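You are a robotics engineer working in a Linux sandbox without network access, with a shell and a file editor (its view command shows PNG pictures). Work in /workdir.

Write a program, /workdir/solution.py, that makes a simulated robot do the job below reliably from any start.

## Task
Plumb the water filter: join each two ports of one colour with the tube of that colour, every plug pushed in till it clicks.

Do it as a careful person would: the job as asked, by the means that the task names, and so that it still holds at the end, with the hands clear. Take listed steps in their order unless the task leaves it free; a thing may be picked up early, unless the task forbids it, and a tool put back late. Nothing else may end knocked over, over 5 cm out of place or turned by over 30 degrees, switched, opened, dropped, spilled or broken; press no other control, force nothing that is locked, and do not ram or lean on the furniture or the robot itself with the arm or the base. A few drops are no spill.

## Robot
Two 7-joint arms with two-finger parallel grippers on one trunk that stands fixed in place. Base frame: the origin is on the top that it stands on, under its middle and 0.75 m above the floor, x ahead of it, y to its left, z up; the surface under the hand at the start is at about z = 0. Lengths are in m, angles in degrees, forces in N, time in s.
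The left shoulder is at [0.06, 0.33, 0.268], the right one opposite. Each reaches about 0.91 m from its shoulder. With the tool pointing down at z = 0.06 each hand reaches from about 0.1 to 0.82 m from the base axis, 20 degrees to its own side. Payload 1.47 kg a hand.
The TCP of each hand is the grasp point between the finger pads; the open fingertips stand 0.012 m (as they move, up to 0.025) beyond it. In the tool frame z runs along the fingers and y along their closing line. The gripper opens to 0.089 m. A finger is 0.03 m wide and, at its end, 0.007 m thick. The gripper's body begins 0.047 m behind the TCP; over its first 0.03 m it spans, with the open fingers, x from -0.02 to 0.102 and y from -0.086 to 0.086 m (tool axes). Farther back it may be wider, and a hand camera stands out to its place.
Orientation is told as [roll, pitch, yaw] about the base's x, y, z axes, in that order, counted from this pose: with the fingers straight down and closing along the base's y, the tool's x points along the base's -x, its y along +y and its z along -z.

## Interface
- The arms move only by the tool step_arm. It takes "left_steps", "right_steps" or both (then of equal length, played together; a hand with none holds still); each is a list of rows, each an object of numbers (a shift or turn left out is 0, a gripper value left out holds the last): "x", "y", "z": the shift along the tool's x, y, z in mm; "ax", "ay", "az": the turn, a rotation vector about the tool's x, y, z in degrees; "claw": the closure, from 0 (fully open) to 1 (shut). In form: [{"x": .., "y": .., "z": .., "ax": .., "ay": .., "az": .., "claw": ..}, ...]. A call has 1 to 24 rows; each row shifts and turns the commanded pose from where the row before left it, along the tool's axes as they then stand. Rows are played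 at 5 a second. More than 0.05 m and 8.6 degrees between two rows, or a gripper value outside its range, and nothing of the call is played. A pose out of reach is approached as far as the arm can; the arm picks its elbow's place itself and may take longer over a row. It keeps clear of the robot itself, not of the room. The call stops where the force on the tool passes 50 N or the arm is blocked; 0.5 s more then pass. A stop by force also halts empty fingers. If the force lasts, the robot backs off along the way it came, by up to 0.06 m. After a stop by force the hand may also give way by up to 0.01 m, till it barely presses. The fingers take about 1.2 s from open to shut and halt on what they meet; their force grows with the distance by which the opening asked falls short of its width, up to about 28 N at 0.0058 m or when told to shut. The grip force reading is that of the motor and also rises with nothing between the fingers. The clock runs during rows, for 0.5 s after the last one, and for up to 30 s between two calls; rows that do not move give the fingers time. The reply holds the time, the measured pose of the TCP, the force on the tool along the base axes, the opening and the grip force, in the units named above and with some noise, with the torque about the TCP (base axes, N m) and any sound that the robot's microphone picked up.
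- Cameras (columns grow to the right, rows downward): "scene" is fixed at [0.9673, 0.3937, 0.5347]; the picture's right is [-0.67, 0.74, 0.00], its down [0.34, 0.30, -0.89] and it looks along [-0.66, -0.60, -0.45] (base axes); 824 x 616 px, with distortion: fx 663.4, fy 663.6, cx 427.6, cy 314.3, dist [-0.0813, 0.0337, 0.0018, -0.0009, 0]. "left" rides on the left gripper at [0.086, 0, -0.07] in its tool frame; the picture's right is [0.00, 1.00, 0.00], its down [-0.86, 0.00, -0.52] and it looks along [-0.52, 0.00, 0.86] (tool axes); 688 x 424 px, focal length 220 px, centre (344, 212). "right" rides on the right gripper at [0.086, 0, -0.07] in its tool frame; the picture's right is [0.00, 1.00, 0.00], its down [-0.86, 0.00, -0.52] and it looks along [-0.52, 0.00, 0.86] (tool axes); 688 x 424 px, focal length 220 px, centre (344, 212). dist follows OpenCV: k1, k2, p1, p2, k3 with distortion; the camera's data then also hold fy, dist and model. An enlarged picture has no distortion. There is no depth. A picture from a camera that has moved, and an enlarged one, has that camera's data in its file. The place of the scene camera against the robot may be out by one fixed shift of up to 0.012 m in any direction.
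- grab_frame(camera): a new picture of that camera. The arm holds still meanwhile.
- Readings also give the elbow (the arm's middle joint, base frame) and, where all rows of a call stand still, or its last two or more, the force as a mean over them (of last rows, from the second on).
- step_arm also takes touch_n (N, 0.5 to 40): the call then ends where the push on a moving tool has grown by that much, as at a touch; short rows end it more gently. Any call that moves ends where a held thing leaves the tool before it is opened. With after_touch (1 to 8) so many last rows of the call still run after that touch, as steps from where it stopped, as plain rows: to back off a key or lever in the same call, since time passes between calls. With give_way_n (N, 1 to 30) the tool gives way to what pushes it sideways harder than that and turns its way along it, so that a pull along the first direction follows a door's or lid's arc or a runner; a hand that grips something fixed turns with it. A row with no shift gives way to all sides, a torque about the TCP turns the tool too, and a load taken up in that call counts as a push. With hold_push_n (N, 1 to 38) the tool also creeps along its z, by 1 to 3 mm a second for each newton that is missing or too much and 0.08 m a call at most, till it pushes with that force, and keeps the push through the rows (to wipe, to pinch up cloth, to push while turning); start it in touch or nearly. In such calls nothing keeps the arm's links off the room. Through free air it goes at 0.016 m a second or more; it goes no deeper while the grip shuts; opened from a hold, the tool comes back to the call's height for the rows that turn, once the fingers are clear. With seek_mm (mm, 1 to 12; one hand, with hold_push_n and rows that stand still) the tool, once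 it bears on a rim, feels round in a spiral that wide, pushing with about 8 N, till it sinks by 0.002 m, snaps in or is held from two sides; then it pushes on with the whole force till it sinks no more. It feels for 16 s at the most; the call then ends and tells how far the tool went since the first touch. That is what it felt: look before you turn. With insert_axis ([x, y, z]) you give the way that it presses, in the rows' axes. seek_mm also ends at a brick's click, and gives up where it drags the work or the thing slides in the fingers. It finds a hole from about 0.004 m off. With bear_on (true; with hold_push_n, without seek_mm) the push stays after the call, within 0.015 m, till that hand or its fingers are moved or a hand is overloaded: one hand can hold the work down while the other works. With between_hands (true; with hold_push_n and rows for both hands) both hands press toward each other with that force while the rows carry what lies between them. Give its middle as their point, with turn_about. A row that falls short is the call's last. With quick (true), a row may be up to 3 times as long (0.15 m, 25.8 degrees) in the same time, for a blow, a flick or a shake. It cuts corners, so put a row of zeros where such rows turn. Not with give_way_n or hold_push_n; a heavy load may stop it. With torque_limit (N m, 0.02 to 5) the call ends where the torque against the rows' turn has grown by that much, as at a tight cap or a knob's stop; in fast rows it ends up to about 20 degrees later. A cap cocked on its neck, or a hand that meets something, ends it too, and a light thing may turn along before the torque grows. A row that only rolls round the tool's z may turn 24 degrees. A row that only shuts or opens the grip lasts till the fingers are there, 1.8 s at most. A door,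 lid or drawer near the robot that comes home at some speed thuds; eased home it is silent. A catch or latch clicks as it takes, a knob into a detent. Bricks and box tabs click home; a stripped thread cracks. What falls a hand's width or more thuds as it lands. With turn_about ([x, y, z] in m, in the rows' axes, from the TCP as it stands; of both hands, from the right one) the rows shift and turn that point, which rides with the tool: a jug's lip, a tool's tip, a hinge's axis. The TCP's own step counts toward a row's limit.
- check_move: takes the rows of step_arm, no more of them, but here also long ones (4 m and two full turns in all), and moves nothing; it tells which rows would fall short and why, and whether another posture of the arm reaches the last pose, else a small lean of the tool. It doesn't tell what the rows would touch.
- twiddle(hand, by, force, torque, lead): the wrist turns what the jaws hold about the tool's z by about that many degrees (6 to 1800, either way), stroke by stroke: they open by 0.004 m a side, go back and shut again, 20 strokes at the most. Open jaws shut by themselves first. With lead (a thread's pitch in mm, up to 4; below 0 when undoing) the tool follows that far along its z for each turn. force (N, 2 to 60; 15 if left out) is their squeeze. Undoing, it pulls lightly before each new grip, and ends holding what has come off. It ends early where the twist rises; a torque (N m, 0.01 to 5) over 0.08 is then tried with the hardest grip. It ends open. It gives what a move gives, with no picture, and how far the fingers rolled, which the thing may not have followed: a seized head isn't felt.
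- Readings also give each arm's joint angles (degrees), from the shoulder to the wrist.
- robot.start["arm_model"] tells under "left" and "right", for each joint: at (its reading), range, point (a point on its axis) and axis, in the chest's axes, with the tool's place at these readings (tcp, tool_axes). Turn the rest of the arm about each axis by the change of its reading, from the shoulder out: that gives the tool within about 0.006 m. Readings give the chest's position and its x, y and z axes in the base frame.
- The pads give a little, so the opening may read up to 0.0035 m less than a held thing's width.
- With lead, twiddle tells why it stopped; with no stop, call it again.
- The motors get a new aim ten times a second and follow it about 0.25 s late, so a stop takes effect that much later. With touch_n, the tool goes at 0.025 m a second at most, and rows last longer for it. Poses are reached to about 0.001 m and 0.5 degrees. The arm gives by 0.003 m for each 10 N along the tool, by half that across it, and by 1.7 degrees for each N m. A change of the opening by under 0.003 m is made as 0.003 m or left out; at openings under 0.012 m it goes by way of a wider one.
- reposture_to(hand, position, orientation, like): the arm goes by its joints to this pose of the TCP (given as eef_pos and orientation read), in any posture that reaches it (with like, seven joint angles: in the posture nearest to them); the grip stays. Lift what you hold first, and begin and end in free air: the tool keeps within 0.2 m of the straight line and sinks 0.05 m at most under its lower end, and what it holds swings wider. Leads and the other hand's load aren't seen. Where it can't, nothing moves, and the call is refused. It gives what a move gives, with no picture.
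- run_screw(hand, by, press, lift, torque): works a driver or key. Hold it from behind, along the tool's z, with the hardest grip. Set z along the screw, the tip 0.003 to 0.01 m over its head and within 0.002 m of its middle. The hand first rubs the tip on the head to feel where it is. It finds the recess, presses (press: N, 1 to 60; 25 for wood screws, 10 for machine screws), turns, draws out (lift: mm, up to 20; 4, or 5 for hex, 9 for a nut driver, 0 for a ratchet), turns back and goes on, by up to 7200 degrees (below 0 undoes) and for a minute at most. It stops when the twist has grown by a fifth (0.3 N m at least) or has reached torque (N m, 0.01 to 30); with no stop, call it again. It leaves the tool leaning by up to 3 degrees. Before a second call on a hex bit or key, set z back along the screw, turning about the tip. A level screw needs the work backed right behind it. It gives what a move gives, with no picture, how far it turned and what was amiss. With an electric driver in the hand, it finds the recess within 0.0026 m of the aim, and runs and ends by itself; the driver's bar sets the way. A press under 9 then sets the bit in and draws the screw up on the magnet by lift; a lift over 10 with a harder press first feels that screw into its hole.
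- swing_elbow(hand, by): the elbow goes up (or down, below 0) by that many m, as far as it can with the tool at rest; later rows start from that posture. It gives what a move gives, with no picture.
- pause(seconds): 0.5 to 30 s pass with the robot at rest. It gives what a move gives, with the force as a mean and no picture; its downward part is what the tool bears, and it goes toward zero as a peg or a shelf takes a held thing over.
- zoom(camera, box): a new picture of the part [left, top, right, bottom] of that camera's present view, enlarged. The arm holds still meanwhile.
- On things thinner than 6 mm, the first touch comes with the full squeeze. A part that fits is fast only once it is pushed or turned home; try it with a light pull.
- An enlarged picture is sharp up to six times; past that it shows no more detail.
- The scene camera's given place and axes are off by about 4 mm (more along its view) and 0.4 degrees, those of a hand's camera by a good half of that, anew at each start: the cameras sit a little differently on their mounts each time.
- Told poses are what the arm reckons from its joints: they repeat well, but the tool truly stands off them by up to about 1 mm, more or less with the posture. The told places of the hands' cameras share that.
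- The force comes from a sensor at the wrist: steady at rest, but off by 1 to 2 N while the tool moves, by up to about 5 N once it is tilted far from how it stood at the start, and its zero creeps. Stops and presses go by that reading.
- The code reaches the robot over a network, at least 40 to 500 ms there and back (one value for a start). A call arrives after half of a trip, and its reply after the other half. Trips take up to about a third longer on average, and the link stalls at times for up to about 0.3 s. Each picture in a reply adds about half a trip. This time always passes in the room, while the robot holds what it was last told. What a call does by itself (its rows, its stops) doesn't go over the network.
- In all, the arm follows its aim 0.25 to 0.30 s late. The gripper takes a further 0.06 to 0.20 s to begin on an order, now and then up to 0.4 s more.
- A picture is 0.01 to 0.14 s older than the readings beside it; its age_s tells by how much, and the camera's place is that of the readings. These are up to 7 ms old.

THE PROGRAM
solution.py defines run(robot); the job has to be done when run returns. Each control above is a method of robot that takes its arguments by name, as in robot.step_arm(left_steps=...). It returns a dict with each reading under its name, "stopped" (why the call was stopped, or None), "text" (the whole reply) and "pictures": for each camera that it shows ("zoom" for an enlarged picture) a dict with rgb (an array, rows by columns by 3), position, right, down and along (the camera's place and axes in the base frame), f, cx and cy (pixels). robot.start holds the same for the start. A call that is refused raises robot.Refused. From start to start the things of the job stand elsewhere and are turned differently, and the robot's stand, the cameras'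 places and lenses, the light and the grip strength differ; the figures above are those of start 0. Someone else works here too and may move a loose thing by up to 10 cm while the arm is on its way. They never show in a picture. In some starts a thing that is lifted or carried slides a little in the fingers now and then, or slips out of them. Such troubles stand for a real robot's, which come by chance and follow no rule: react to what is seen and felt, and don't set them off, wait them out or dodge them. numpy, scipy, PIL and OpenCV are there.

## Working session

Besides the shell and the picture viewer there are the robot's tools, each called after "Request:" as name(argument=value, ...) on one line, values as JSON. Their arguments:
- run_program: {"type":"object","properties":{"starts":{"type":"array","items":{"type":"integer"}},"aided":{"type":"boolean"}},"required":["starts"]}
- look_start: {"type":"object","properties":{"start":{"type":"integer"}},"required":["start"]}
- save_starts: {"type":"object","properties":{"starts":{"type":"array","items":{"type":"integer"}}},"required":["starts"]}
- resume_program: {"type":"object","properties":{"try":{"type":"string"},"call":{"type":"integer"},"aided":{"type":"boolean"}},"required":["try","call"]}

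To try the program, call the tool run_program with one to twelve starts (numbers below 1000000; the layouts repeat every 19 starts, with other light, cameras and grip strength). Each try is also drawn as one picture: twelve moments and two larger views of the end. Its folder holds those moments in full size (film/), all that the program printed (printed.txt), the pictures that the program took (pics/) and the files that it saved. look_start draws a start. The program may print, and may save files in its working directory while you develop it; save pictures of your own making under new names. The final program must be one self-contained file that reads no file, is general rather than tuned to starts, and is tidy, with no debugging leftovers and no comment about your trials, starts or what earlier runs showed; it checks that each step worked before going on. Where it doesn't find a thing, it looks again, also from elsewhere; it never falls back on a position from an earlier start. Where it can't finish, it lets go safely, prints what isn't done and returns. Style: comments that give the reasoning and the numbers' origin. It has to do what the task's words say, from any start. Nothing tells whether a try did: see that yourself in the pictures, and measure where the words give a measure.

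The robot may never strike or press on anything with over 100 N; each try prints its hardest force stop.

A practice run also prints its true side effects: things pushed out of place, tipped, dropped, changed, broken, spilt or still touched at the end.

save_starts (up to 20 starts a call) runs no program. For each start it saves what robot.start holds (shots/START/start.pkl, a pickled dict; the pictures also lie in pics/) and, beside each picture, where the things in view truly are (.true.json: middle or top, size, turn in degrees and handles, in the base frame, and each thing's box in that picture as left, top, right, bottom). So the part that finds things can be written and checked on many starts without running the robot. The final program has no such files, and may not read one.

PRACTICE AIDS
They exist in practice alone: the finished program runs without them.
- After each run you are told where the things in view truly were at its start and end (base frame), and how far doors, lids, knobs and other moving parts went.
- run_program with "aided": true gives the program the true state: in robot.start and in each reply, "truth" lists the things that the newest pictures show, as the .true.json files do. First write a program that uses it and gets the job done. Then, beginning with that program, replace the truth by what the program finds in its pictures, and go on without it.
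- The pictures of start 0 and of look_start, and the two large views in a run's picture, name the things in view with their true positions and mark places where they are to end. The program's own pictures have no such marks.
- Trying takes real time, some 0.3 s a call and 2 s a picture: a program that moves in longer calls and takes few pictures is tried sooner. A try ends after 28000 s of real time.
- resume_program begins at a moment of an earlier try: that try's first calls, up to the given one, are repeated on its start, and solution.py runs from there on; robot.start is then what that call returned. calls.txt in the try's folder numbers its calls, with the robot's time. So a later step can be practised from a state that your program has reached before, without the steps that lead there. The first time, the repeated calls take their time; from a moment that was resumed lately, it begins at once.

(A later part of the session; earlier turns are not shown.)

Request:
run_program(starts=[44,46,48,51,54,55,56,41,43,49,52,38])

```text
start 44: the program ran to its end; ended at 1378 s after 783 calls; force stops 0; side effects: none; picture: runs/021_start44/film.png
truly, at the start (base frame, m): green tube middle [0.463, -0.232, 0.004]; green plug middle [0.377, -0.3, 0.007], turned 113.0 degrees; green plug middle [0.354, -0.245, 0.007], turned 113.0 degrees; red tube middle [0.489, -0.083, 0.004]; red plug middle [0.394, -0.14, 0.007], turned 105.0 degrees; red plug middle [0.378, -0.083, 0.007], turned 105.0 degrees; orange tube middle [0.523, -0.001, 0.004]; orange plug middle [0.416, -0.025, 0.007], turned 87.0 degrees; orange plug middle [0.42, 0.035, 0.007], turned 87.0 degrees; blue tube middle [0.486, 0.132, 0.004]; blue plug middle [0.383, 0.093,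 0.007], turned 95.0 degrees; blue plug middle [0.378, 0.153, 0.007], turned 95.0 degrees; yellow tube middle [0.464, 0.265, 0.004]; yellow plug middle [0.362, 0.239, 0.007], turned 89.0 degrees; yellow plug middle [0.358, 0.264, 0.007], turned 106.0 degrees; purple tube middle [0.511, 0.355, 0.007]
truly, at the end (base frame, m): green tube middle [0.374, 0.058, 0.033]; green plug middle [0.28, -0.052, 0.042], turned 89.0 degrees; green plug middle [0.293, 0.178, 0.042], turned 85.0 degrees; red tube middle [0.389, 0.145, 0.03]; red plug middle [0.286, 0.064, 0.042], turned 88.0 degrees; red plug middle [0.297, 0.236, 0.042], turned 85.0 degrees; orange tube middle [0.364, -0.115, 0.033]; orange plug middle [0.27, -0.226, 0.042], turned 89.0 degrees; orange plug middle [0.283, 0.005, 0.042], turned 85.0 degrees; blue tube middle [0.383, 0.232, 0.032]; blue plug middle [0.29, 0.122, 0.042], turned 89.0 degrees; blue plug middle [0.302, 0.352, 0.042], turned 84.0 degrees; yellow tube middle [0.38, -0.144, 0.036]; yellow plug middle [0.273, -0.168, 0.042], turned 87.0 degrees; yellow plug middle [0.277, -0.111, 0.042], turned 87.0 degrees; purple tube middle [0.405, 0.346, 0.028]
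t=1377 call 783 survey
joined 12 [0, 1, 2, 3, 4, 5, 6, 7, 8, 9, 10, 11] t 1377.0 elbows [-75, -111]

start 46: the program ran to its end; ended at 1001 s after 600 calls; force stops 0; side effects: none; picture: runs/021_start46/film.png
truly, at the start (base frame, m): green tube middle [0.532, -0.287, 0.004]; green plug middle [0.427, -0.251, 0.007], turned 55.0 degrees; green plug middle [0.461, -0.202, 0.007], turned 55.0 degrees; red tube middle [0.588, -0.013, 0.004]; red plug middle [0.478, -0.034, 0.007], turned 85.0 degrees; red plug middle [0.485, 0.027, 0.007], turned 85.0 degrees; orange tube middle [0.492, 0.019, 0.013]; orange plug middle [0.391, -0.017, 0.007], turned 78.0 degrees; orange plug middle [0.404, 0.042, 0.007], turned 78.0 degrees; blue tube middle [0.505, 0.138, 0.007]; blue plug middle [0.404, 0.119, 0.009], turned -69.0 degrees; blue plug middle [0.403, 0.146, 0.009], turned -106.0 degrees; yellow tube middle [0.494, 0.247, 0.004]; yellow plug middle [0.395, 0.287, 0.007], turned 52.0 degrees; yellow plug middle [0.418, 0.325, 0.007], turned 59.0 degrees; purple tube middle [0.467, 0.399, 0.004]
truly, at the end (base frame, m): green tube middle [0.532, -0.287, 0.004]; green plug middle [0.427, -0.251, 0.007], turned 55.0 degrees; green plug middle [0.461, -0.202, 0.007], turned 55.0 degrees; red tube middle [0.588, -0.013, 0.004]; red plug middle [0.478, -0.034, 0.007], turned 85.0 degrees; red plug middle [0.485, 0.027, 0.007], turned 85.0 degrees; orange tube middle [0.492, 0.019, 0.013]; orange plug middle [0.391, -0.017, 0.007], turned 78.0 degrees; orange plug middle [0.404, 0.042, 0.007], turned 78.0 degrees; blue tube middle [0.505, 0.138, 0.007]; blue plug middle [0.404, 0.119, 0.009], turned -69.0 degrees; blue plug middle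 [0.403, 0.146, 0.009], turned -106.0 degrees; yellow tube middle [0.49, -0.408, 0.004]; yellow plug middle [0.381, -0.431, 0.007], turned 87.0 degrees; yellow plug middle [0.39, -0.36, 0.007], turned 80.0 degrees; purple tube middle [0.442, 0.3, 0.016]
   HOME 9
joined 0 [] t 1000.9 elbows [-67, -48]

start 48: the program ran to its end; ended at 1493 s after 902 calls; force stops 0; side effects: none; picture: runs/021_start48/film.png
truly, at the start (base frame, m): green tube middle [0.446, -0.388, 0.004]; green plug middle [0.336, -0.397, 0.007], turned 79.0 degrees; green plug middle [0.347, -0.338, 0.007], turned 79.0 degrees; red tube middle [0.554, -0.252, 0.004]; red plug middle [0.445, -0.238, 0.007], turned 67.0 degrees; red plug middle [0.469, -0.182, 0.007], turned 67.0 degrees; orange tube middle [0.467, -0.111, 0.004]; orange plug middle [0.364, -0.149, 0.007], turned 95.0 degrees; orange plug middle [0.359, -0.089, 0.007], turned 95.0 degrees; blue tube middle [0.496, -0.006, 0.004]; blue plug middle [0.391, -0.037, 0.007], turned 89.0 degrees; blue plug middle [0.389, 0.027, 0.007], turned 89.0 degrees; yellow tube middle [0.428, -0.023, 0.01]; yellow plug middle [0.327, -0.01, 0.009], turned -85.0 degrees; yellow plug middle [0.333, 0.016, 0.008], turned -125.0 degrees; purple tube middle [0.529, 0.29, 0.004]
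truly, at the end (base frame, m): green tube middle [0.383, -0.087, 0.034]; green plug middle [0.297, -0.204, 0.042], turned 94.0 degrees; green plug middle [0.292, 0.027, 0.042], turned 89.0 degrees; red tube middle [0.391, 0.001, 0.031]; red plug middle [0.294, -0.088, 0.042], turned 93.0 degrees; red plug middle [0.292, 0.085, 0.042], turned 89.0 degrees; orange tube middle [0.386, -0.263, 0.035]; orange plug middle [0.301, -0.378, 0.042], turned 94.0 degrees; orange plug middle [0.296, -0.147, 0.042], turned 88.0 degrees; blue tube middle [0.378, 0.087, 0.032]; blue plug middle [0.293, -0.03, 0.042], turned 94.0 degrees; blue plug middle [0.288, 0.201, 0.042], turned 89.0 degrees; yellow tube middle [0.403, -0.295, 0.032]; yellow plug middle [0.299, -0.32, 0.042], turned 91.0 degrees; yellow plug middle [0.3, -0.262, 0.042], turned 91.0 degrees; purple tube middle [0.392, 0.204, 0.025]
!! the fingers do not hold what they should
t=1492 call 902 survey
joined 12 [0, 1, 2, 3, 4, 5, 6, 7, 8, 9, 10, 11] t 1492.2 elbows [-73, -90]

start 51: the program ran to its end; ended at 1486 s after 800 calls; force stops 0; side effects: none; picture: runs/021_start51/film.png
truly, at the start (base frame, m): green tube middle [0.48, -0.246, 0.004]; green plug middle [0.378, -0.287, 0.007], turned 96.0 degrees; green plug middle [0.371, -0.228, 0.007], turned 96.0 degrees; red tube middle [0.488, -0.064, 0.004]; red plug middle [0.386, -0.106, 0.007], turned 96.0 degrees; red plug middle [0.379, -0.046, 0.007], turned 97.0 degrees; orange tube middle [0.501, 0.103, 0.007]; orange plug middle [0.437, 0.016, 0.007], turned 127.0 degrees; orange plug middle [0.404, 0.054, 0.007], turned 132.0 degrees; blue tube middle [0.494, 0.131, 0.005]; blue plug middle [0.388, 0.142, 0.007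], turned 69.0 degrees; blue plug middle [0.397, 0.178, 0.007], turned 79.0 degrees; yellow tube middle [0.475, 0.321, 0.004]; yellow plug middle [0.374, 0.28, 0.007], turned 96.0 degrees; yellow plug middle [0.367, 0.34, 0.007], turned 97.0 degrees; purple tube middle [0.443, 0.424, 0.004]
truly, at the end (base frame, m): green tube middle [0.368, 0.033, 0.033]; green plug middle [0.278, -0.08, 0.042], turned 91.0 degrees; green plug middle [0.283, 0.151, 0.042], turned 87.0 degrees; red tube middle [0.381, 0.121, 0.03]; red plug middle [0.28, 0.036, 0.042], turned 90.0 degrees; red plug middle [0.285, 0.209, 0.042], turned 87.0 degrees; orange tube middle [0.364, -0.14, 0.033]; orange plug middle [0.275, -0.254, 0.042], turned 91.0 degrees; orange plug middle [0.279, -0.023, 0.042], turned 87.0 degrees; blue tube middle [0.371, 0.207, 0.031]; blue plug middle [0.282, 0.094, 0.042], turned 91.0 degrees; blue plug middle [0.286, 0.325, 0.042], turned 86.0 degrees; yellow tube middle [0.382, -0.169, 0.035]; yellow plug middle [0.276, -0.196, 0.042], turned 89.0 degrees; yellow plug middle [0.277, -0.138, 0.042], turned 89.0 degrees; purple tube middle [0.388, 0.323, 0.026]
!! stopped in row 5 (left hand): the held thing left the tool; the commanded pose is now t
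t=1485 call 800 survey
joined 12 [0, 1, 2, 3, 4, 5, 6, 7, 8, 9, 10, 11] t 1485.1 elbows [-102, -94]

start 54: the program ran to its end; ended at 1599 s after 962 calls; force stops 0; side effects: none; picture: runs/021_start54/film.png
truly, at the start (base frame, m): green tube middle [0.512, -0.237, 0.006]; green plug middle [0.414, -0.284, 0.007], turned 99.0 degrees; green plug middle [0.402, -0.23, 0.007], turned 101.0 degrees; red tube middle [0.573, -0.203, 0.005]; red plug middle [0.47, -0.165, 0.007], turned 54.0 degrees; red plug middle [0.506, -0.113, 0.007], turned 52.0 degrees; orange tube middle [0.512, -0.005, 0.006]; orange plug middle [0.423, -0.064, 0.007], turned 108.0 degrees; orange plug middle [0.406, -0.026, 0.007], turned 116.0 degrees; blue tube middle [0.55, 0.022, 0.005]; blue plug middle [0.442, 0.049, 0.007], turned 60.0 degrees; blue plug middle [0.476, 0.104, 0.007], turned 59.0 degrees; yellow tube middle [0.504, 0.269, 0.004]; yellow plug middle [0.403, 0.22, 0.007], turned 102.0 degrees; yellow plug middle [0.399, 0.278, 0.007], turned 104.0 degrees; purple tube middle [0.594, 0.335, 0.006]
truly, at the end (base frame, m): green tube middle [0.41, 0.069, 0.027]; green plug middle [0.333, -0.052, 0.042], turned 97.0 degrees; green plug middle [0.313, 0.178, 0.042], turned 92.0 degrees; red tube middle [0.412, 0.157, 0.03]; red plug middle [0.322, 0.063, 0.042], turned 97.0 degrees; red plug middle [0.308, 0.236, 0.042], turned 94.0 degrees; orange tube middle [0.423, -0.103, 0.033]; orange plug middle [0.346, -0.226, 0.042], turned 97.0 degrees; orange plug middle [0.327, 0.004, 0.042], turned 92.0 degrees; blue tube middle [0.395, 0.243, 0.033]; blue plug middle [0.317, 0.121, 0.042], turned 96.0 degrees; blue plug middle [0.299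, 0.351, 0.042], turned 93.0 degrees; yellow tube middle [0.444, -0.131, 0.033]; yellow plug middle [0.341, -0.169, 0.042], turned 94.0 degrees; yellow plug middle [0.337, -0.111, 0.042], turned 95.0 degrees; purple tube middle [0.402, 0.358, 0.033]
!! a finger came down on something
t=1598 call 962 survey
joined 12 [0, 1, 2, 3, 4, 5, 6, 7, 8, 9, 10, 11] t 1598.4 elbows [-91, -12]

start 55: the program ran to its end; ended at 185 s after 89 calls; force stops 0; side effects: none; picture: runs/021_start55/film.png
truly, at the start (base frame, m): green tube middle [0.572, -0.33, 0.004]; green plug middle [0.462, -0.316, 0.007], turned 67.0 degrees; green plug middle [0.486, -0.261, 0.007], turned 67.0 degrees; red tube middle [0.512, -0.149, 0.004]; red plug middle [0.409, -0.189, 0.007], turned 96.0 degrees; red plug middle [0.403, -0.129, 0.007], turned 96.0 degrees; orange tube middle [0.486, -0.002, 0.004]; orange plug middle [0.407, -0.078, 0.007], turned 119.0 degrees; orange plug middle [0.385, -0.035, 0.007], turned 125.0 degrees; blue tube middle [0.509, 0.09, 0.005]; blue plug middle [0.417, 0.14, 0.008], turned -102.0 degrees; blue plug middle [0.403, 0.114, 0.008], turned -117.0 degrees; yellow tube middle [0.5, 0.207, 0.004]; yellow plug middle [0.404, 0.155, 0.007], turned 103.0 degrees; yellow plug middle [0.39, 0.213, 0.007], turned 103.0 degrees; purple tube middle [0.518, 0.389, 0.004]
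truly, at the end (base frame, m): green tube middle [0.572, -0.33, 0.004]; green plug middle [0.462, -0.316, 0.007], turned 67.0 degrees; green plug middle [0.486, -0.261, 0.007], turned 67.0 degrees; red tube middle [0.512, -0.149, 0.004]; red plug middle [0.409, -0.189, 0.007], turned 96.0 degrees; red plug middle [0.403, -0.129, 0.007], turned 96.0 degrees; orange tube middle [0.486, -0.002, 0.004]; orange plug middle [0.407, -0.078, 0.007], turned 119.0 degrees; orange plug middle [0.385, -0.035, 0.007], turned 125.0 degrees; blue tube middle [0.509, 0.089, 0.005]; blue plug middle [0.416, 0.142, 0.008], turned -105.0 degrees; blue plug middle [0.403, 0.11, 0.008], turned -116.0 degrees; yellow tube middle [0.498, 0.164, 0.007]; yellow plug middle [0.395, 0.127, 0.007], turned 92.0 degrees; yellow plug middle [0.39, 0.197, 0.007], turned 88.0 degrees; purple tube middle [0.518, 0.389, 0.004]
!! that piece of the tube can't be reached
!! that piece of the tube can't be reached
!! that piece of the tube can't be reached
!! that piece of the tube can't be reached
!! that piece of the tube can't be reached
!! that piece of the tube can't be reached
joined 0 [] t 183.5 elbows [-28, -81]

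start 56: the program ran to its end; ended at 1412 s after 772 calls; force stops 0; side effects: none; picture: runs/021_start56/film.png
truly, at the start (base frame, m): green tube middle [0.56, -0.256, 0.004]; green plug middle [0.462, -0.307, 0.007], turned 102.0 degrees; green plug middle [0.45, -0.249, 0.007], turned 102.0 degrees; red tube middle [0.479, -0.129, 0.004]; red plug middle [0.394, -0.199, 0.007], turned 114.0 degrees; red plug middle [0.37, -0.144, 0.007], turned 114.0 degrees; orange tube middle [0.503, -0.061, 0.014]; orange plug middle [0.404, -0.072, 0.01], turned -69.0 degrees; orange plug middle [0.4, -0.048, 0.008], turned -112.0 degrees; blue tube middle [0.44, -0.012, 0.008]; blue plug middle [0.345, 0.045, 0.007], turned 42.0 degrees; blue plug middle [0.396, 0.092, 0.007], turned 39.0 degrees; yellow tube middle [0.503, 0.193, 0.004]; yellow plug middle [0.402, 0.148, 0.007], turned 98.0 degrees; yellow plug middle [0.394, 0.208, 0.007], turned 98.0 degrees; purple tube middle [0.478, 0.41, 0.004]
truly, at the end (base frame, m): green tube middle [0.382, -0.029, 0.034]; green plug middle [0.297, -0.146, 0.042], turned 94.0 degrees; green plug middle [0.29, 0.085, 0.042], turned 89.0 degrees; red tube middle [0.39, 0.059, 0.03]; red plug middle [0.294, -0.03, 0.042], turned 93.0 degrees; red plug middle [0.29, 0.143, 0.042], turned 90.0 degrees; orange tube middle [0.385, -0.202, 0.034]; orange plug middle [0.295, -0.089, 0.042], turned -91.0 degrees; orange plug middle [0.301, -0.32, 0.042], turned -86.0 degrees; blue tube middle [0.376, 0.145, 0.031]; blue plug middle [0.292, 0.028, 0.042], turned 94.0 degrees; blue plug middle [0.286, 0.258, 0.042], turned 89.0 degrees; yellow tube middle [0.404, -0.229, 0.038]; yellow plug middle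 [0.3, -0.263, 0.042], turned 92.0 degrees; yellow plug middle [0.298, -0.205, 0.042], turned 91.0 degrees; purple tube middle [0.388, 0.262, 0.026]
!! stopped in row 6 (right hand): the held thing left the tool; the commanded pose is now 
t=1411 call 772 survey
joined 12 [0, 1, 2, 3, 4, 5, 6, 7, 8, 9, 10, 11] t 1410.8 elbows [-99, -67]

start 41: the program ran to its end; ended at 2087 s after 1227 calls; force stops 0; side effects: none; picture: runs/021_start41/film.png
truly, at the start (base frame, m): green tube middle [0.578, -0.249, 0.003]; green plug middle [0.483, -0.307, 0.007], turned 106.0 degrees; green plug middle [0.467, -0.249, 0.007], turned 106.0 degrees; red tube middle [0.453, -0.125, 0.006]; red plug middle [0.362, -0.182, 0.007], turned 106.0 degrees; red plug middle [0.344, -0.14, 0.007], turned 111.0 degrees; orange tube middle [0.491, -0.085, 0.005]; orange plug middle [0.381, -0.089, 0.007], turned 76.0 degrees; orange plug middle [0.398, -0.024, 0.007], turned 73.0 degrees; blue tube middle [0.446, 0.065, 0.004]; blue plug middle [0.341, 0.031, 0.007], turned 92.0 degrees; blue plug middle [0.339, 0.091, 0.007], turned 92.0 degrees; yellow tube middle [0.49, 0.147, 0.004]; yellow plug middle [0.38, 0.144, 0.007], turned 76.0 degrees; yellow plug middle [0.395, 0.202, 0.007], turned 76.0 degrees; purple tube middle [0.497, 0.296, 0.004]
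truly, at the end (base frame, m): green tube middle [0.388, -0.079, 0.034]; green plug middle [0.301, -0.195, 0.042], turned 93.0 degrees; green plug middle [0.298, 0.036, 0.042], turned 88.0 degrees; red tube middle [0.398, 0.009, 0.031]; red plug middle [0.299, -0.079, 0.042], turned 92.0 degrees; red plug middle [0.3, 0.094, 0.042], turned 89.0 degrees; orange tube middle [0.388, -0.252, 0.034]; orange plug middle [0.3, -0.138, 0.042], turned -92.0 degrees; orange plug middle [0.303, -0.369, 0.042], turned -87.0 degrees; blue tube middle [0.385, 0.095, 0.033]; blue plug middle [0.299, -0.021, 0.042], turned 93.0 degrees; blue plug middle [0.296, 0.21, 0.042], turned 88.0 degrees; yellow tube middle [0.407, -0.28, 0.036]; yellow plug middle [0.302, -0.312, 0.042], turned 91.0 degrees; yellow plug middle [0.301, -0.254, 0.042], turned 91.0 degrees; purple tube middle [0.4, 0.212, 0.026]
!! stopped in row 6 (right hand): the held thing left the tool; the commanded pose is now 
!! a finger came down on something
t=2086 call 1227 survey
joined 12 [0, 1, 2, 3, 4, 5, 6, 7, 8, 9, 10, 11] t 2086.0 elbows [-78, -80]

start 43: the program ran to its end; ended at 2216 s after 1225 calls; force stops 0; side effects: none; picture: runs/021_start43/film.png
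truly, at the start (base frame, m): green tube middle [0.482, -0.238, 0.004]; green plug middle [0.371, -0.238, 0.007], turned 74.0 degrees; green plug middle [0.387, -0.18, 0.007], turned 74.0 degrees; red tube middle [0.474, -0.081, 0.004]; red plug middle [0.372, -0.122, 0.007], turned 96.0 degrees; red plug middle [0.366, -0.062, 0.007], turned 96.0 degrees; orange tube middle [0.516, 0.049, 0.004]; orange plug middle [0.419, -0.001, 0.007], turned 102.0 degrees; orange plug middle [0.406, 0.058, 0.007], turned 102.0 degrees; blue tube middle [0.475, 0.17, 0.004]; blue plug middle [0.367, 0.15, 0.007], turned 85.0 degrees; blue plug middle [0.372, 0.21, 0.007], turned 85.0 degrees; yellow tube middle [0.501, 0.285, 0.004]; yellow plug middle [0.399, 0.245, 0.007], turned 96.0 degrees; yellow plug middle [0.393, 0.305, 0.007], turned 96.0 degrees; purple tube middle [0.53, 0.455, 0.004]
truly, at the end (base frame, m): green tube middle [0.376, 0.021, 0.033]; green plug middle [0.283, -0.09, 0.042], turned 90.0 degrees; green plug middle [0.293, 0.14, 0.042], turned 85.0 degrees; red tube middle [0.391, 0.108, 0.032]; red plug middle [0.288, 0.026, 0.042], turned 89.0 degrees; red plug middle [0.298, 0.198, 0.042], turned 85.0 degrees; orange tube middle [0.367, -0.151, 0.033]; orange plug middle [0.275, -0.264, 0.042], turned 90.0 degrees; orange plug middle [0.285, -0.034, 0.042], turned 85.0 degrees; blue tube middle [0.383, 0.194, 0.033]; blue plug middle [0.29, 0.084, 0.042], turned 90.0 degrees; blue plug middle [0.3, 0.314, 0.042], turned 85.0 degrees; yellow tube middle [0.384, -0.181, 0.033]; yellow plug middle [0.277, -0.207, 0.042], turned 87.0 degrees; yellow plug middle [0.28, -0.149, 0.042], turned 88.0 degrees; purple tube middle [0.404, 0.31, 0.025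]
!! the plug is no longer where it was seen
!! the plug is no longer where it was seen
!! the plug is no longer where it was seen
!! the plug is no longer where it was seen
!! the plug is no longer where it was seen
!! the plug has slid in the fingers
t=2215 call 1225 survey
joined 12 [0, 1, 2, 3, 4, 5, 6, 7, 8, 9, 10, 11] t 2214.6 elbows [-73, -108]

start 49: the program ran to its end; ended at 1736 s after 984 calls; force stops 0; side effects: none; picture: runs/021_start49/film.png
truly, at the start (base frame, m): green tube middle [0.606, -0.344, 0.005]; green plug middle [0.505, -0.397, 0.007], turned 101.0 degrees; green plug middle [0.497, -0.314, 0.007], turned 92.0 degrees; red tube middle [0.552, -0.27, 0.007]; red plug middle [0.45, -0.238, 0.007], turned 54.0 degrees; red plug middle [0.476, -0.186, 0.007], turned 57.0 degrees; orange tube middle [0.566, -0.113, 0.004]; orange plug middle [0.456, -0.117, 0.007], turned 76.0 degrees; orange plug middle [0.47, -0.059, 0.007], turned 76.0 degrees; blue tube middle [0.481, -0.007, 0.004]; blue plug middle [0.371, -0.019, 0.007], turned 80.0 degrees; blue plug middle [0.381, 0.04, 0.007], turned 80.0 degrees; yellow tube middle [0.555, 0.118, 0.004]; yellow plug middle [0.452, 0.081, 0.007], turned 94.0 degrees; yellow plug middle [0.447, 0.141, 0.007], turned 94.0 degrees; purple tube middle [0.535, 0.259, 0.004]
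truly, at the end (base frame, m): green tube middle [0.416, -0.078, 0.032]; green plug middle [0.325, -0.191, 0.042], turned 91.0 degrees; green plug middle [0.331, 0.04, 0.042], turned 86.0 degrees; red tube middle [0.425, 0.016, 0.033]; red plug middle [0.327, -0.075, 0.042], turned 91.0 degrees; red plug middle [0.33, 0.098, 0.042], turned 88.0 degrees; orange tube middle [0.412, -0.251, 0.028]; orange plug middle [0.324, -0.364, 0.042], turned 92.0 degrees; orange plug middle [0.326, -0.134, 0.042], turned 87.0 degrees; blue tube middle [0.416, 0.108, 0.042]; blue plug middle [0.329, -0.017, 0.042], turned 91.0 degrees; blue plug middle [0.332, 0.214, 0.042], turned 87.0 degrees; yellow tube middle [0.428, -0.28, 0.032]; yellow plug middle [0.322, -0.307, 0.042], turned 89.0 degrees; yellow plug middle [0.323, -0.249, 0.042], turned 89.0 degrees; purple tube middle [0.447, 0.203, 0.026]
!! the ports are not seen
!! the ports are not seen
!! the ports are not seen
!! something is in the way
!! a finger came down on something
   shift [-35.   0.] cost 49.7
joined 11 [0, 1, 2, 3, 4, 5, 6, 7, 8, 9, 10] t 1735.6 elbows [-29, -69]

start 52: the program ran to its end; ended at 1313 s after 724 calls; force stops 0; side effects: none; picture: runs/021_start52/film.png
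truly, at the start (base frame, m): green tube middle [0.547, -0.215, 0.004]; green plug middle [0.446, -0.259, 0.007], turned 98.0 degrees; green plug middle [0.438, -0.199, 0.007], turned 98.0 degrees; red tube middle [0.532, -0.082, 0.004]; red plug middle [0.431, -0.128, 0.007], turned 99.0 degrees; red plug middle [0.422, -0.068, 0.007], turned 99.0 degrees; orange tube middle [0.484, 0.033, 0.004]; orange plug middle [0.376, 0.012, 0.007], turned 85.0 degrees; orange plug middle [0.381, 0.071, 0.007], turned 86.0 degrees; blue tube middle [0.523, 0.189, 0.005]; blue plug middle [0.417, 0.212, 0.007], turned -88.0 degrees; blue plug middle [0.417, 0.172, 0.007], turned -97.0 degrees; yellow tube middle [0.471, 0.321, 0.004]; yellow plug middle [0.396, 0.24, 0.007], turned 122.0 degrees; yellow plug middle [0.365, 0.292, 0.007], turned 122.0 degrees; purple tube middle [0.461, 0.476, 0.004]
truly, at the end (base frame, m): green tube middle [0.413, 0.038, 0.034]; green plug middle [0.327, -0.079, 0.042], turned 93.0 degrees; green plug middle [0.323, 0.152, 0.042], turned 89.0 degrees; red tube middle [0.423, 0.125, 0.03]; red plug middle [0.325, 0.037, 0.042], turned 92.0 degrees; red plug middle [0.324, 0.21, 0.042], turned 89.0 degrees; orange tube middle [0.415, -0.136, 0.033]; orange plug middle [0.33, -0.253, 0.042], turned 93.0 degrees; orange plug middle [0.326, -0.022, 0.042], turned 89.0 degrees; blue tube middle [0.409, 0.212, 0.033]; blue plug middle [0.321, 0.326, 0.042], turned -91.0 degrees; blue plug middle [0.324, 0.095, 0.042], turned -87.0 degrees; yellow tube middle [0.434, -0.164, 0.036]; yellow plug middle [0.329, -0.196, 0.042], turned 91.0 degrees; yellow plug middle [0.328, -0.138, 0.042], turned 91.0 degrees; purple tube middle [0.424, 0.328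, 0.026]
t=1311 call 724 survey
joined 12 [0, 1, 2, 3, 4, 5, 6, 7, 8, 9, 10, 11] t 1311.4 elbows [-48, -46]

start 38: the program ran to its end; ended at 1156 s after 748 calls; force stops 0; side effects: none; picture: runs/021_start38/film.png
truly, at the start (base frame, m): green tube middle [0.634, -0.364, 0.003]; green plug middle [0.533, -0.409, 0.007], turned 99.0 degrees; green plug middle [0.524, -0.35, 0.007], turned 99.0 degrees; red tube middle [0.48, -0.38, 0.01]; red plug middle [0.383, -0.431, 0.007], turned 102.0 degrees; red plug middle [0.371, -0.372, 0.007], turned 102.0 degrees; orange tube middle [0.577, -0.219, 0.005]; orange plug middle [0.466, -0.215, 0.007], turned -75.0 degrees; orange plug middle [0.485, -0.284, 0.007], turned -71.0 degrees; blue tube middle [0.522, -0.081, 0.004]; blue plug middle [0.412, -0.067, 0.007], turned 66.0 degrees; blue plug middle [0.436, -0.011, 0.007], turned 67.0 degrees; yellow tube middle [0.579, 0.036, 0.004]; yellow plug middle [0.474, 0.014, 0.008], turned -63.0 degrees; yellow plug middle [0.488, -0.02, 0.009], turned -74.0 degrees; purple tube middle [0.5, 0.149, 0.004]
truly, at the end (base frame, m): green tube middle [0.411, -0.211, 0.034]; green plug middle [0.327, -0.328, 0.042], turned 94.0 degrees; green plug middle [0.319, -0.098, 0.042], turned 90.0 degrees; red tube middle [0.417, -0.123, 0.033]; red plug middle [0.322, -0.212, 0.042], turned 94.0 degrees; red plug middle [0.316, -0.039, 0.042], turned 91.0 degrees; orange tube middle [0.416, -0.383, 0.031]; orange plug middle [0.325, -0.271, 0.042], turned -90.0 degrees; orange plug middle [0.334, -0.502, 0.042], turned -85.0 degrees; blue tube middle [0.404, -0.036, 0.035]; blue plug middle [0.32, -0.154, 0.042], turned 95.0 degrees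; blue plug middle [0.311, 0.077, 0.042], turned 90.0 degrees; yellow tube middle [0.435, -0.412, 0.037]; yellow plug middle [0.329, -0.387, 0.042], turned -88.0 degrees; yellow plug middle [0.331, -0.445, 0.042], turned -88.0 degrees; purple tube middle [0.415, 0.079, 0.033]
t=1155 call 748 survey
joined 12 [0, 1, 2, 3, 4, 5, 6, 7, 8, 9, 10, 11] t 1155.2 elbows [-56, -69]
```

```bash
cd /workdir; cat dev/brief.sh; echo; grep -v "posture\|filter \[\|^      " runs/021_start46/log.txt | cut -c1-200 | sed -n 7,62p
```

```text
# brief view of a log
grep -E "^>>|^!!|HOME|order|STOP|short|FAILED|laid|^t=|held against|shift|bench|tip match|Error|File" $1/log.txt | sed -e 's/stopped in row/row/; s/; the commanded pose is now.*\[(/ [(/' | awk '/^t=/{t=$1" c"$3; next} /order/{sub(/ +order/,""); printf "\n%s [%s ]", t, $0; next} {gsub(/^ +/,""); printf " %s;", substr($0,1,110)}' | sed -e 's/HOME \([0-9]*\) \[[^]]*\]/HOME \1/g; s/laid z/z/g'; echo

   upright right [ 53.  -13.  -15.7 122.1 -11.   63.1  42.4] [  61.1 -351.9  564.9] None
t=58 call 38 survey
   order p11 b6 r8 g3 o0 y2
>> y d81 s208 a-39 q0.98 right cost 0.09 to [  85.  -504.4]
   close y d82 s210 a-37 q0.93 z 6.4 pitch 0.4 seen [96.8 84.3] clutter 0.6
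   down False [1.5 0.2 1. ] z 25.9 [0.5 0.6 2.3]
   gap 14.8 held [-5.9  0.8 19.8] [-0.6 -1.   4.4]
   high [0.  0.1 0.2] 14.8
   laid z 26.4
   upright right [ 52.9 -13.  -15.7 122.1 -11.   62.9  42.4] [  60.9 -351.8  565. ] None
t=125 call 66 survey
   order p11 b6 r8 g3 o0 y2
>> p d46 s356 a1 q0.96 left cost -0.36 to 11
   close p d48 s356 a1 q0.99 z 6.0 pitch 0.7 seen [96.1 89.3] clutter 0.0
   down True [-0.3  0.1  1.3] z 25.9 [0.3 0.  0.3]
   gap 14.8 held [-4.5 -0.  20.1] [0.2 0.2 0.1]
   landing 60.0 219.0 crowd 0.0
   high [ 0.2  0.2 -0.2] 14.8
   steady z 91.6 force 18.6 elbow [ 120.1 -217.   537.1]
   in hand [-4.1  0.4 20.4] tip moved [ 0.4 -0.4 -0.3] match 93 gap 14.8
   off [array([ 0.4, -0.9, -0.1])]
   push -0.5:0 0.2:2 2.4:4 3.2:4 4.0:6 7.0:4 7.8:7 8.2:8 8.7:11 9.2:13 9.8:15 14.0:11* side [11.1 -0.9  0.8] 
   offset [-14.   -0.    0.3]
   HOME 11
t=215 call 121 survey
>> recheck 11 left
   steady z 91.6 force 18.6 elbow [ 122.9 -218.8  537.1]
   down False [ 0.4 -0.  -2.4] z 56.3 [0.6 0.1 0. ]
   gap 14.8 held [-5.8  0.4 16.8] [0.6 1.7 0.2]
   push 13.0:4 12.9:7 13.0:9 13.0:13 12.8:18 13.8:20 side [20.   0.6 -2.2] FAILED
   offset [-13.8   0.4   0.4]
   laid z 26.3
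t=287 call 164 survey
   order p9 b6 r8 g3 o0 y2
>> p d63 s228 a16 q0.99 left cost -0.34 to 9
   close p d62 s228 a14 q0.91 z 6.2 pitch 1.2 seen [88.7 91.5] clutter 0.0
   down True [0.4 0.  1.2] z 26.0 [0.  0.  0.4]
   gap 14.8 held [-5.4 -0.1 20.2] [0.3 0.2 0.3]
   landing 60.0 303.0 crowd 0.0
   high [ 0.6  0.3 -0.3] 14.8
   steady z 91.5 force 19.1 elbow [ 106.1 -267.9  555.8]
   in hand [-5.3  0.4 20.3] tip moved [ 0.1 -0.4 -0.1] match 93 gap 14.8
   push -1.0:-0 1.1:-0 1.0:4 3.0:3 3.7:5 7.0:3 7.9:5 8.3:8 8.6:9 9.5:12 10.2:14 14.1:10* side [10.   0.3  1.6] 
   offset [-14.1  -0.1   0.3]
   HOME 9
t=374 call 218 survey
>> recheck 9 left
   steady z 91.7 force 19.3 elbow [ 106.  -270.8  556.1]
   down False [ 0.5 -0.1 -1.7] z 57.0 [0.8 0.3 0.1]
   gap 14.8 held [-5.7  0.1 17.6] [0.9 0.5 0.1]
   push 13.0:4 13.0:7 13.0:12 13.1:16 13.1:18 side [18.  -1.  -1.2] FAILED
   offset [-13.1   0.1  -0.1]
   laid z 26.3
t=446 call 260 survey
   order p11 b6 r8 g3 o0 y2
>> p d63 s293 a-14 q0.99 left cost -0.35 to 11
```

```bash
cd /workdir; grep -v "posture\|filter \[\|green\|red\|orange" runs/021_start55/log.txt | cut -c1-200 | sed -n 1,40p
```

```text
oyygorbgrpbp
left fix [0.00306, -0.00107, 0.00448, 0.00415, -0.00072, 0.00137] bal [1.041, 0.978, 0.968]
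cal [12, 6, 7, 7] rms um 83.9 [306.3  61.   41.3] -4.1
right fix [0.00109, -0.00013, -0.00012, -0.00064, 3e-05, -0.00117] bal [1.067, 0.993, 0.91]
cal [12, 6, 7, 8] rms um 90.0 [307.1  62.8  41. ] -4.1
bench [ 360. -510.] next table z 25.3
t=69 call 38 survey
      yellow 1015 under  | y d78 s157 a19 q0.99 c0.00/0.00 r0.0 +1 | y d96 s102 a19 q0.97 c0.34/0.03 r0.0 -1
      blue 940 under  | b d111 s83 a-6 q0.98 c0.20/0.30 r0.0 +1 | b d99 s56 a-21 q0.99 c0.01/0.00 r0.0 -1
      purple 895 under  | p d84 s326 a-11 q0.99 c0.00/0.00 r0.0 -1 | p d94 s385 a-11 q0.97 c0.00/0.00 r0.0 +1
   order p9 b6 r8 g3 o0 y2
>> y d78 s157 a19 q0.99 left cost 1.71 to [ 85.  140.9]
   close y d79 s158 a18 q0.90 z 6.2 pitch -0.8 seen [70.1 75.5] clutter 0.0
   down True [-0.2 -0.2  2.1] z 26.6 [0.1 0.2 0.8]
   gap 14.9 held [-4.5 -0.1 20.9] [0.1 0.2 0.6]
   high [ 0.1  0.3 -0.4] 14.9
   laid z 26.9
t=133 call 65 survey
      yellow 991 under  | y d80 s141 a4 q0.99 c0.00/0.00 r0.0 +1 | y d91 s72 a4 q0.90 c0.65/0.03 r0.0 -1
      blue 857 under y | b d108 s87 a-6 q0.97 c0.36/0.15 r0.0 +1 | b d98 s50 a-21 q0.95 c0.17/0.34 r0.0 -1
      purple 890 under  | p d85 s326 a-11 q0.98 c0.00/0.00 r0.0 -1 | p d95 s385 a-11 q0.98 c0.01/0.00 r0.0 +1
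   order p9 b6 r8 g3 o0 y2
!! that piece of the tube can't be reached
t=144 call 71 survey
      yellow 949 under  | y d79 s140 a4 q0.98 c0.00/0.00 r0.0 +1 | y d90 s71 a4 q0.87 c0.68/0.04 r0.0 -1
      blue 861 under y | b d109 s86 a-6 q0.98 c0.33/0.15 r0.0 +1 | b d97 s51 a-16 q0.95 c0.18/0.29 r0.0 -1
      purple 900 under  | p d84 s327 a-11 q0.99 c0.01/0.00 r0.0 -1 | p d94 s386 a-11 q0.99 c0.02/0.00 r0.0 +1
   order p9 b6 r8 g3 o0 y2
!! that piece of the tube can't be reached
t=157 call 77 survey
      yellow 1010 under  | y d81 s141 a4 q0.99 c0.00/0.00 r0.0 +1 | y d91 s71 a4 q0.92 c0.66/0.03 r0.0 -1
      blue 824 under y | b d110 s87 a-6 q0.98 c0.38/0.19 r0.0 +1 | b d100 s50 a-21 q0.95 c0.16/0.36 r0.0 -1
      purple 902 under  | p d86 s326 a-11 q0.99 c0.00/0.00 r0.0 -1 | p d96 s385 a-11 q0.99 c0.01/0.00 r0.0 +1
   order p9 b6 r8 g3 o4 y2
!! that piece of the tube can't be reached
t=170 call 83 survey
      yellow 982 under  | y d80 s141 a4 q0.99 c0.00/0.00 r0.0 +1 | y d90 s70 a4 q0.89 c0.67/0.03 r0.0 -1
      blue 826 under y | b d108 s87 a-6 q0.97 c0.38/0.12 r0.0 +1 | b d99 s51 a-16 q0.97 c0.18/0.34 r0.0 -1
      purple 889 under  | p d83 s326 a-11 q0.99 c0.00/0.00 r0.0 -1 | p d95 s385 a-11 q0.98 c0.00/0.00 r0.0 +1
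   order p9 b6 r8 g3 o0 y2
```

```bash
cd /workdir; for s in 44 48 51 54 56 41 43 49 52 38; do echo "== $s"; grep -A7 ">> recheck" runs/021_start$s/log.txt | grep "recheck\|push\|held against\|laid\|!!" | cut -c1-150 | head -12; done
```

```text
== 44
>> recheck 11 left
   push 13.0:4 13.1:8 13.4:12 13.4:14 13.4:18 side [18.4  0.3 -3.7] FAILED
   held against a pull [-8.8  5.3  2.1]
>> recheck 8 left
   push 13.0:4 13.0:8 13.4:12 13.4:14 14.7:16 14.7:19 side [18.8  1.3 -0.8] FAILED
   held against a pull [-9.3 -2.3  2.3]
== 48
>> recheck 9 left
   push 12.9:4 13.0:9 13.1:14 13.1:19 side [18.6  2.6 -2.2] FAILED
   held against a pull [-9.  -2.3  2. ]
>> recheck 8 left
   push 12.9:4 13.0:9 13.0:14 13.0:18 side [18.   1.  -1.5] FAILED
   held against a pull [-9.1 -2.2  1.6]
== 51
>> recheck 11 left
   push 13.0:3 13.1:7 13.1:10 13.1:14 13.1:18 side [18.2 -2.6 -2.1] FAILED
   held against a pull [-9.1  4.3  3.3]
>> recheck 8 left
   push 13.0:3 13.0:7 12.8:12 12.9:16 14.5:17 14.9:19 side [19.2  2.4 -0.5] FAILED
   held against a pull [-9.6 -4.8  0.6]
== 54
>> recheck 3 right
   push 13.1:4 13.1:7 13.2:11 13.2:15 13.2:20 side [19.6  1.9 -2.6] FAILED
   laid z 27.0
>> recheck 3 right
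   push 12.9:2 13.1:6 13.1:10 13.2:13 13.2:17 13.2:21 side [20.7  1.7 -0.9] FAILED
   held against a pull [-9.2 -2.9  0.8]
>> recheck 2 right
   push 13.0:4 13.0:7 13.0:10 13.0:13 13.0:18 side [18.1  0.3 -1. ] FAILED
   held against a pull [-9.1 -2.8  0.4]
== 56
>> recheck 11 left
   push 13.0:4 13.0:7 13.5:10 13.6:15 13.7:16 13.6:20 side [20.3  1.6 -3.1] FAILED
   held against a pull [-9.4  0.5  2.2]
>> recheck 8 left
   push 13.0:4 13.0:8 13.1:12 12.9:16 14.3:18 side [18.1  1.8 -0.3] FAILED
   held against a pull [-9.5 -1.6  1.9]
== 41
>> recheck 11 left
   push 13.2:4 13.2:9 13.2:11 13.1:15 13.1:20 side [19.8  2.2 -3.9] FAILED
>> recheck 9 left
   push 13.0:4 13.1:8 13.4:11 13.4:16 13.4:20 side [20.4  1.2 -3.5] FAILED
   laid z 33.0
>> recheck 11 left
   push 13.0:4 13.0:8 13.3:12 13.3:15 13.4:19 side [19.2  1.2 -3.7] FAILED
>> recheck 9 left
   push 13.0:4 13.2:8 13.8:12 13.8:15 13.9:18 side [18.4  1.5 -1.9] FAILED
   held against a pull [-9.  -2.8  1. ]
>> recheck 8 left
   push 12.9:4 13.0:8 13.0:13 13.2:16 13.5:19 side [19.1  0.8 -1.1] FAILED
== 43
>> recheck 11 left
   push 13.1:4 13.0:6 13.3:10 13.3:14 13.4:19 side [18.7 -3.2 -3.5] FAILED
   laid z 25.1
>> recheck 9 left
   push 13.1:4 12.8:7 12.9:10 13.0:15 13.0:19 side [19.1 -0.4 -3.3] FAILED
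   held against a pull [-9.5 -0.1  3.6]
>> recheck 8 left
   push 13.0:4 13.0:6 13.0:10 13.2:15 16.1:14 16.1:17 18.4:16 18.6:19 side [19.6  1.1 -0.8] FAILED
   laid z 25.4
>> recheck 8 left
   push 13.0:4 13.3:6 13.5:10 13.6:14 13.4:17 15.6:18 16.6:19 side [19.2  1.  -1. ] FAILED
   laid z 25.4
== 49
>> recheck 0 right
   push 13.0:4 13.1:8 13.0:11 13.0:14 13.1:19 side [18.9  0.3 -3.2] FAILED
   held against a pull [-9.   0.3 -0.2]
>> recheck 7 left
   push 13.0:3 13.1:6 13.1:11 12.9:14 13.0:17 13.0:20 side [20.1 -0.1 -0.8] FAILED
   held against a pull [-9.   0.6  1.9]
== 52
>> recheck 9 left
   push 13.0:4 13.0:8 13.0:10 13.0:14 13.1:19 side [18.7  1.8 -3.3] FAILED
   held against a pull [-9.1  0.   3.2]
>> recheck 8 left
   push 13.0:3 13.0:7 12.9:12 13.5:15 13.8:17 15.0:18 19.5:14 19.5:17 21.1:18 side [18.4  2.3 -0.6] FAILED
   held against a pull [-9.2 -3.9  0.5]
== 38
>> recheck 0 right
   push 13.0:4 13.0:7 13.0:11 12.9:17 13.9:19 side [18.8  2.4 -1.2] FAILED
   held against a pull [-9.  -3.1  0.2]
>> recheck 7 right
   push 12.9:4 13.0:8 13.0:12 12.9:15 13.0:19 side [18.8 -0.7 -3.1] FAILED
   held against a pull [-9.3  3.8  0.8]
```

```bash
cd /workdir; sh dev/brief.sh runs/021_start49 | cut -c1-330; grep -n "zoom\|grab" runs/021_start55/calls.txt | head -16 | tr '\n' ';'; ls runs/021_start55/pics/*.png | head -24 | tr '\n' ' '
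```

```text
 bench [ 735. -480.] next table z 25.2;
t=66 c38 [ o0 y2 g3 r5 b10 p9 ] >> r d168 s-112 a-28 q0.96 right cost 0.07 to [  85.  -438.3]; z 26.6;
t=130 c64 [ o0 y2 g7 r5 b10 p9 ] >> g d169 s-196 a27 q0.98 right cost 0.09 to [  85.  -568.1]; z 26.9;
t=196 c91 [ o0 y2 g7 r5 b10 p9 ] >> o d145 s-41 a-13 q0.99 right cost -0.35 to 0; HOME 0; >> recheck 0 right; push 13.0:4 13.1:8 13.0:11 13.0:14 13.1:19 side [18.9  0.3 -3.2] FAILED; held against a pull [-9.   0.3 -0.2];
t=367 c185 [ o4 y2 g7 r5 b10 p9 ] >> o d49 s-210 a-28 q0.99 right cost -0.36 to 4; HOME 4;
t=427 c224 [ y2 g7 r5 b10 p9 ] >> y d126 s217 a7 q0.98 right cost -0.30 to 2; HOME 2;
t=532 c279 [ y1 g7 r5 b10 p9 ] >> y d84 s-335 a47 q0.98 right cost -0.06 to 1; HOME 1;
t=608 c329 [ g7 r5 b10 p9 ] >> b d57 s53 a-3 q0.97 left cost 0.06 to [ 85.  461.9]; z 26.6;
t=670 c355 [ g7 r5 b10 p9 ] >> g d79 s-568 a2 q0.98 right cost -0.35 to 7; HOME 7; >> recheck 7 left; push 13.0:3 13.1:6 13.1:11 12.9:14 13.0:17 13.0:20 side [20.1 -0.1 -0.8] FAILED; held against a pull [-9.   0.6  1.9];
t=805 c432 [ g3 r5 b10 p9 ] >> g d50 s-19 a27 q0.98 right cost -0.32 to 3; HOME 3;
t=866 c472 [ r5 b10 p9 ] >> r d86 s-507 a7 q0.99 right cost -0.35 to 5; HOME 5;
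t=953 c518 [ r8 b10 p9 ] >> r d84 s104 a-48 q0.97 left cost 0.42 to 8; HOME 8;
t=1018 c562 [ b10 p9 ] >> b d84 s533 a-8 q0.98 left cost -0.35 to 10; HOME 10;
t=1116 c615 [ b6 p9 ] >> b d33 s176 a17 q0.94 left cost 0.30 to 6; HOME 6;
t=1181 c657 [ p9 ] >> p d101 s348 a-23 q0.99 left cost -0.07 to 9; HOME 9;
t=1280 c713 [ p11 ] >> p d57 s319 a-33 q0.95 left cost -0.02 to 11; z 26.5; !! the ports are not seen;
t=1324 c738 [ p11 ] >> tug p d32 s201 a175 q0.98 left; shift [ 17.5 -30.3] cost 123.7;
t=1362 c761 [ p11 ] >> tug p d48 s198 a2 q0.95 left; shift [ 24.7 -24.7] cost 117.7;
t=1397 c784 [ p11 ] >> tug p d75 s194 a-5 q0.91 left; shift [ 24.7 -24.7] cost 104.8;
t=1434 c807 [ p11 ] >> tug p d89 s264 a-20 q0.84 left; shift [53.1 14.2] cost 100.0;
t=1476 c832 [ p11 ] >> p d89 s327 a-48 q0.96 left cost -0.33 to 11; z 26.5; !! the ports are not seen;
t=1519 c857 [ p11 ] >> p d33 s310 a-23 q0.97 left cost -0.18 to 11; z 28.5; !! the ports are not seen;
t=1561 c882 [ p11 ] >> tug p d136 s258 a-13 q0.77 left; shift [72.4 19.4] cost 0.0;
t=1601 c905 [ p11 ] >> p d100 s147 a62 q0.97 left cost 0.24 to 11; short [('left', array([ 2., -6.,  3.]), array([ -1.8, -13.3,  -4.7]))]; !! something is in the way;
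t=1640 c927 [ p11 ] >> p d85 s198 a41 q0.92 left cost 0.38 to 11; !! a finger came down on something;
t=1668 c944 [ p11 ] >> tug p d126 s285 a84 q0.69 left; shift [72.4 19.4] cost 80.0;
t=1707 c967 [ p11 ] >> tug p d74 s210 a-156 q0.93 left; shift [-35.   0.] cost 49.7;
1:1 0.4 s grab_frame;4:4 9.1 s zoom;5:5 9.8 s zoom;7:7 14.3 s grab_frame;9:9 17.2 s grab_frame;11:11 21.1 s grab_frame;13:13 23.9 s grab_frame;16:16 30.1 s grab_frame;18:18 33.8 s grab_frame;20:20 37.5 s grab_frame;22:22 40.5 s grab_frame;25:25 45.9 s zoom;26:26 46.6 s zoom;34:34 65.0 s zoom;35:35 65.8 s zoom;37:37 69.3 s zoom;runs/021_start55/pics/000_left.png runs/021_start55/pics/000_right.png runs/021_start55/pics/000_scene.png runs/021_start55/pics/001_scene.png runs/021_start55/pics/005_zoom.png runs/021_start55/pics/006_zoom.png runs/021_start55/pics/009_left.png runs/021_start55/pics/011_left.png runs/021_start55/pics/014_left.png runs/021_start55/pics/016_left.png runs/021_start55/pics/020_right.png runs/021_start55/pics/023_right.png runs/021_start55/pics/025_right.png runs/021_start55/pics/028_right.png runs/021_start55/pics/032_zoom.png runs/021_start55/pics/033_zoom.png runs/021_start55/pics/044_zoom.png runs/021_start55/pics/045_zoom.png runs/021_start55/pics/047_zoom.png runs/021_start55/pics/048_zoom.png runs/021_start55/pics/055_zoom.png runs/021_start55/pics/057_zoom.png runs/021_start55/pics/079_zoom.png runs/021_start55/pics/080_zoom.png 
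```

```bash
cd /workdir; grep -n "grab_frame" runs/021_start49/calls.txt | awk '$1+0>705' | head -5; ls runs/021_start49/pics/*left.png | tail -8; grep -n -A14 "^t=1280" runs/021_start49/log.txt | cut -c1-160
```

```text
725:725 1300.8 s grab_frame
844:844 1497.1 s grab_frame
869:869 1538.7 s grab_frame
runs/021_start49/pics/639_left.png
runs/021_start49/pics/683_left.png
runs/021_start49/pics/685_left.png
runs/021_start49/pics/730_left.png
runs/021_start49/pics/737_left.png
runs/021_start49/pics/783_left.png
runs/021_start49/pics/905_left.png
runs/021_start49/pics/930_left.png
327:t=1280 call 713 survey
328-      purple 653 under  | p d57 s319 a-33 q0.95 c0.07/0.01 r0.0 +1
329-   order p11
330->> p d57 s319 a-33 q0.95 left cost -0.02 to 11
331-   close p d59 s317 a-35 q0.94 z 7.7 pitch 2.5 seen [88.3 91.6] clutter 2.1
332-   down True [-0.1 -0.2 -0.6] z 25.8 [0.  0.5 0.3]
333-   gap 14.0 held [-5.  -0.2 18.2] [-0.   0.4  0.2]
334-   filter not seen
335-   laid z 26.5
336-!! the ports are not seen
337-   filter [317.6 -71.4  41.5] -2.3 [2, 6] rms um 1080 
338-   posture left [ 13.2  -7.8  14.  117.5  -2.8  61.   26.4] [ 67.9 314.9 565. ]
339-   posture right [ 14.4 -20.3  -5.7 129.6  -4.5  60.9  13. ] [  10.  -347.9  561. ]
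340-t=1324 call 738 survey
341-      purple 640 under  | 
```

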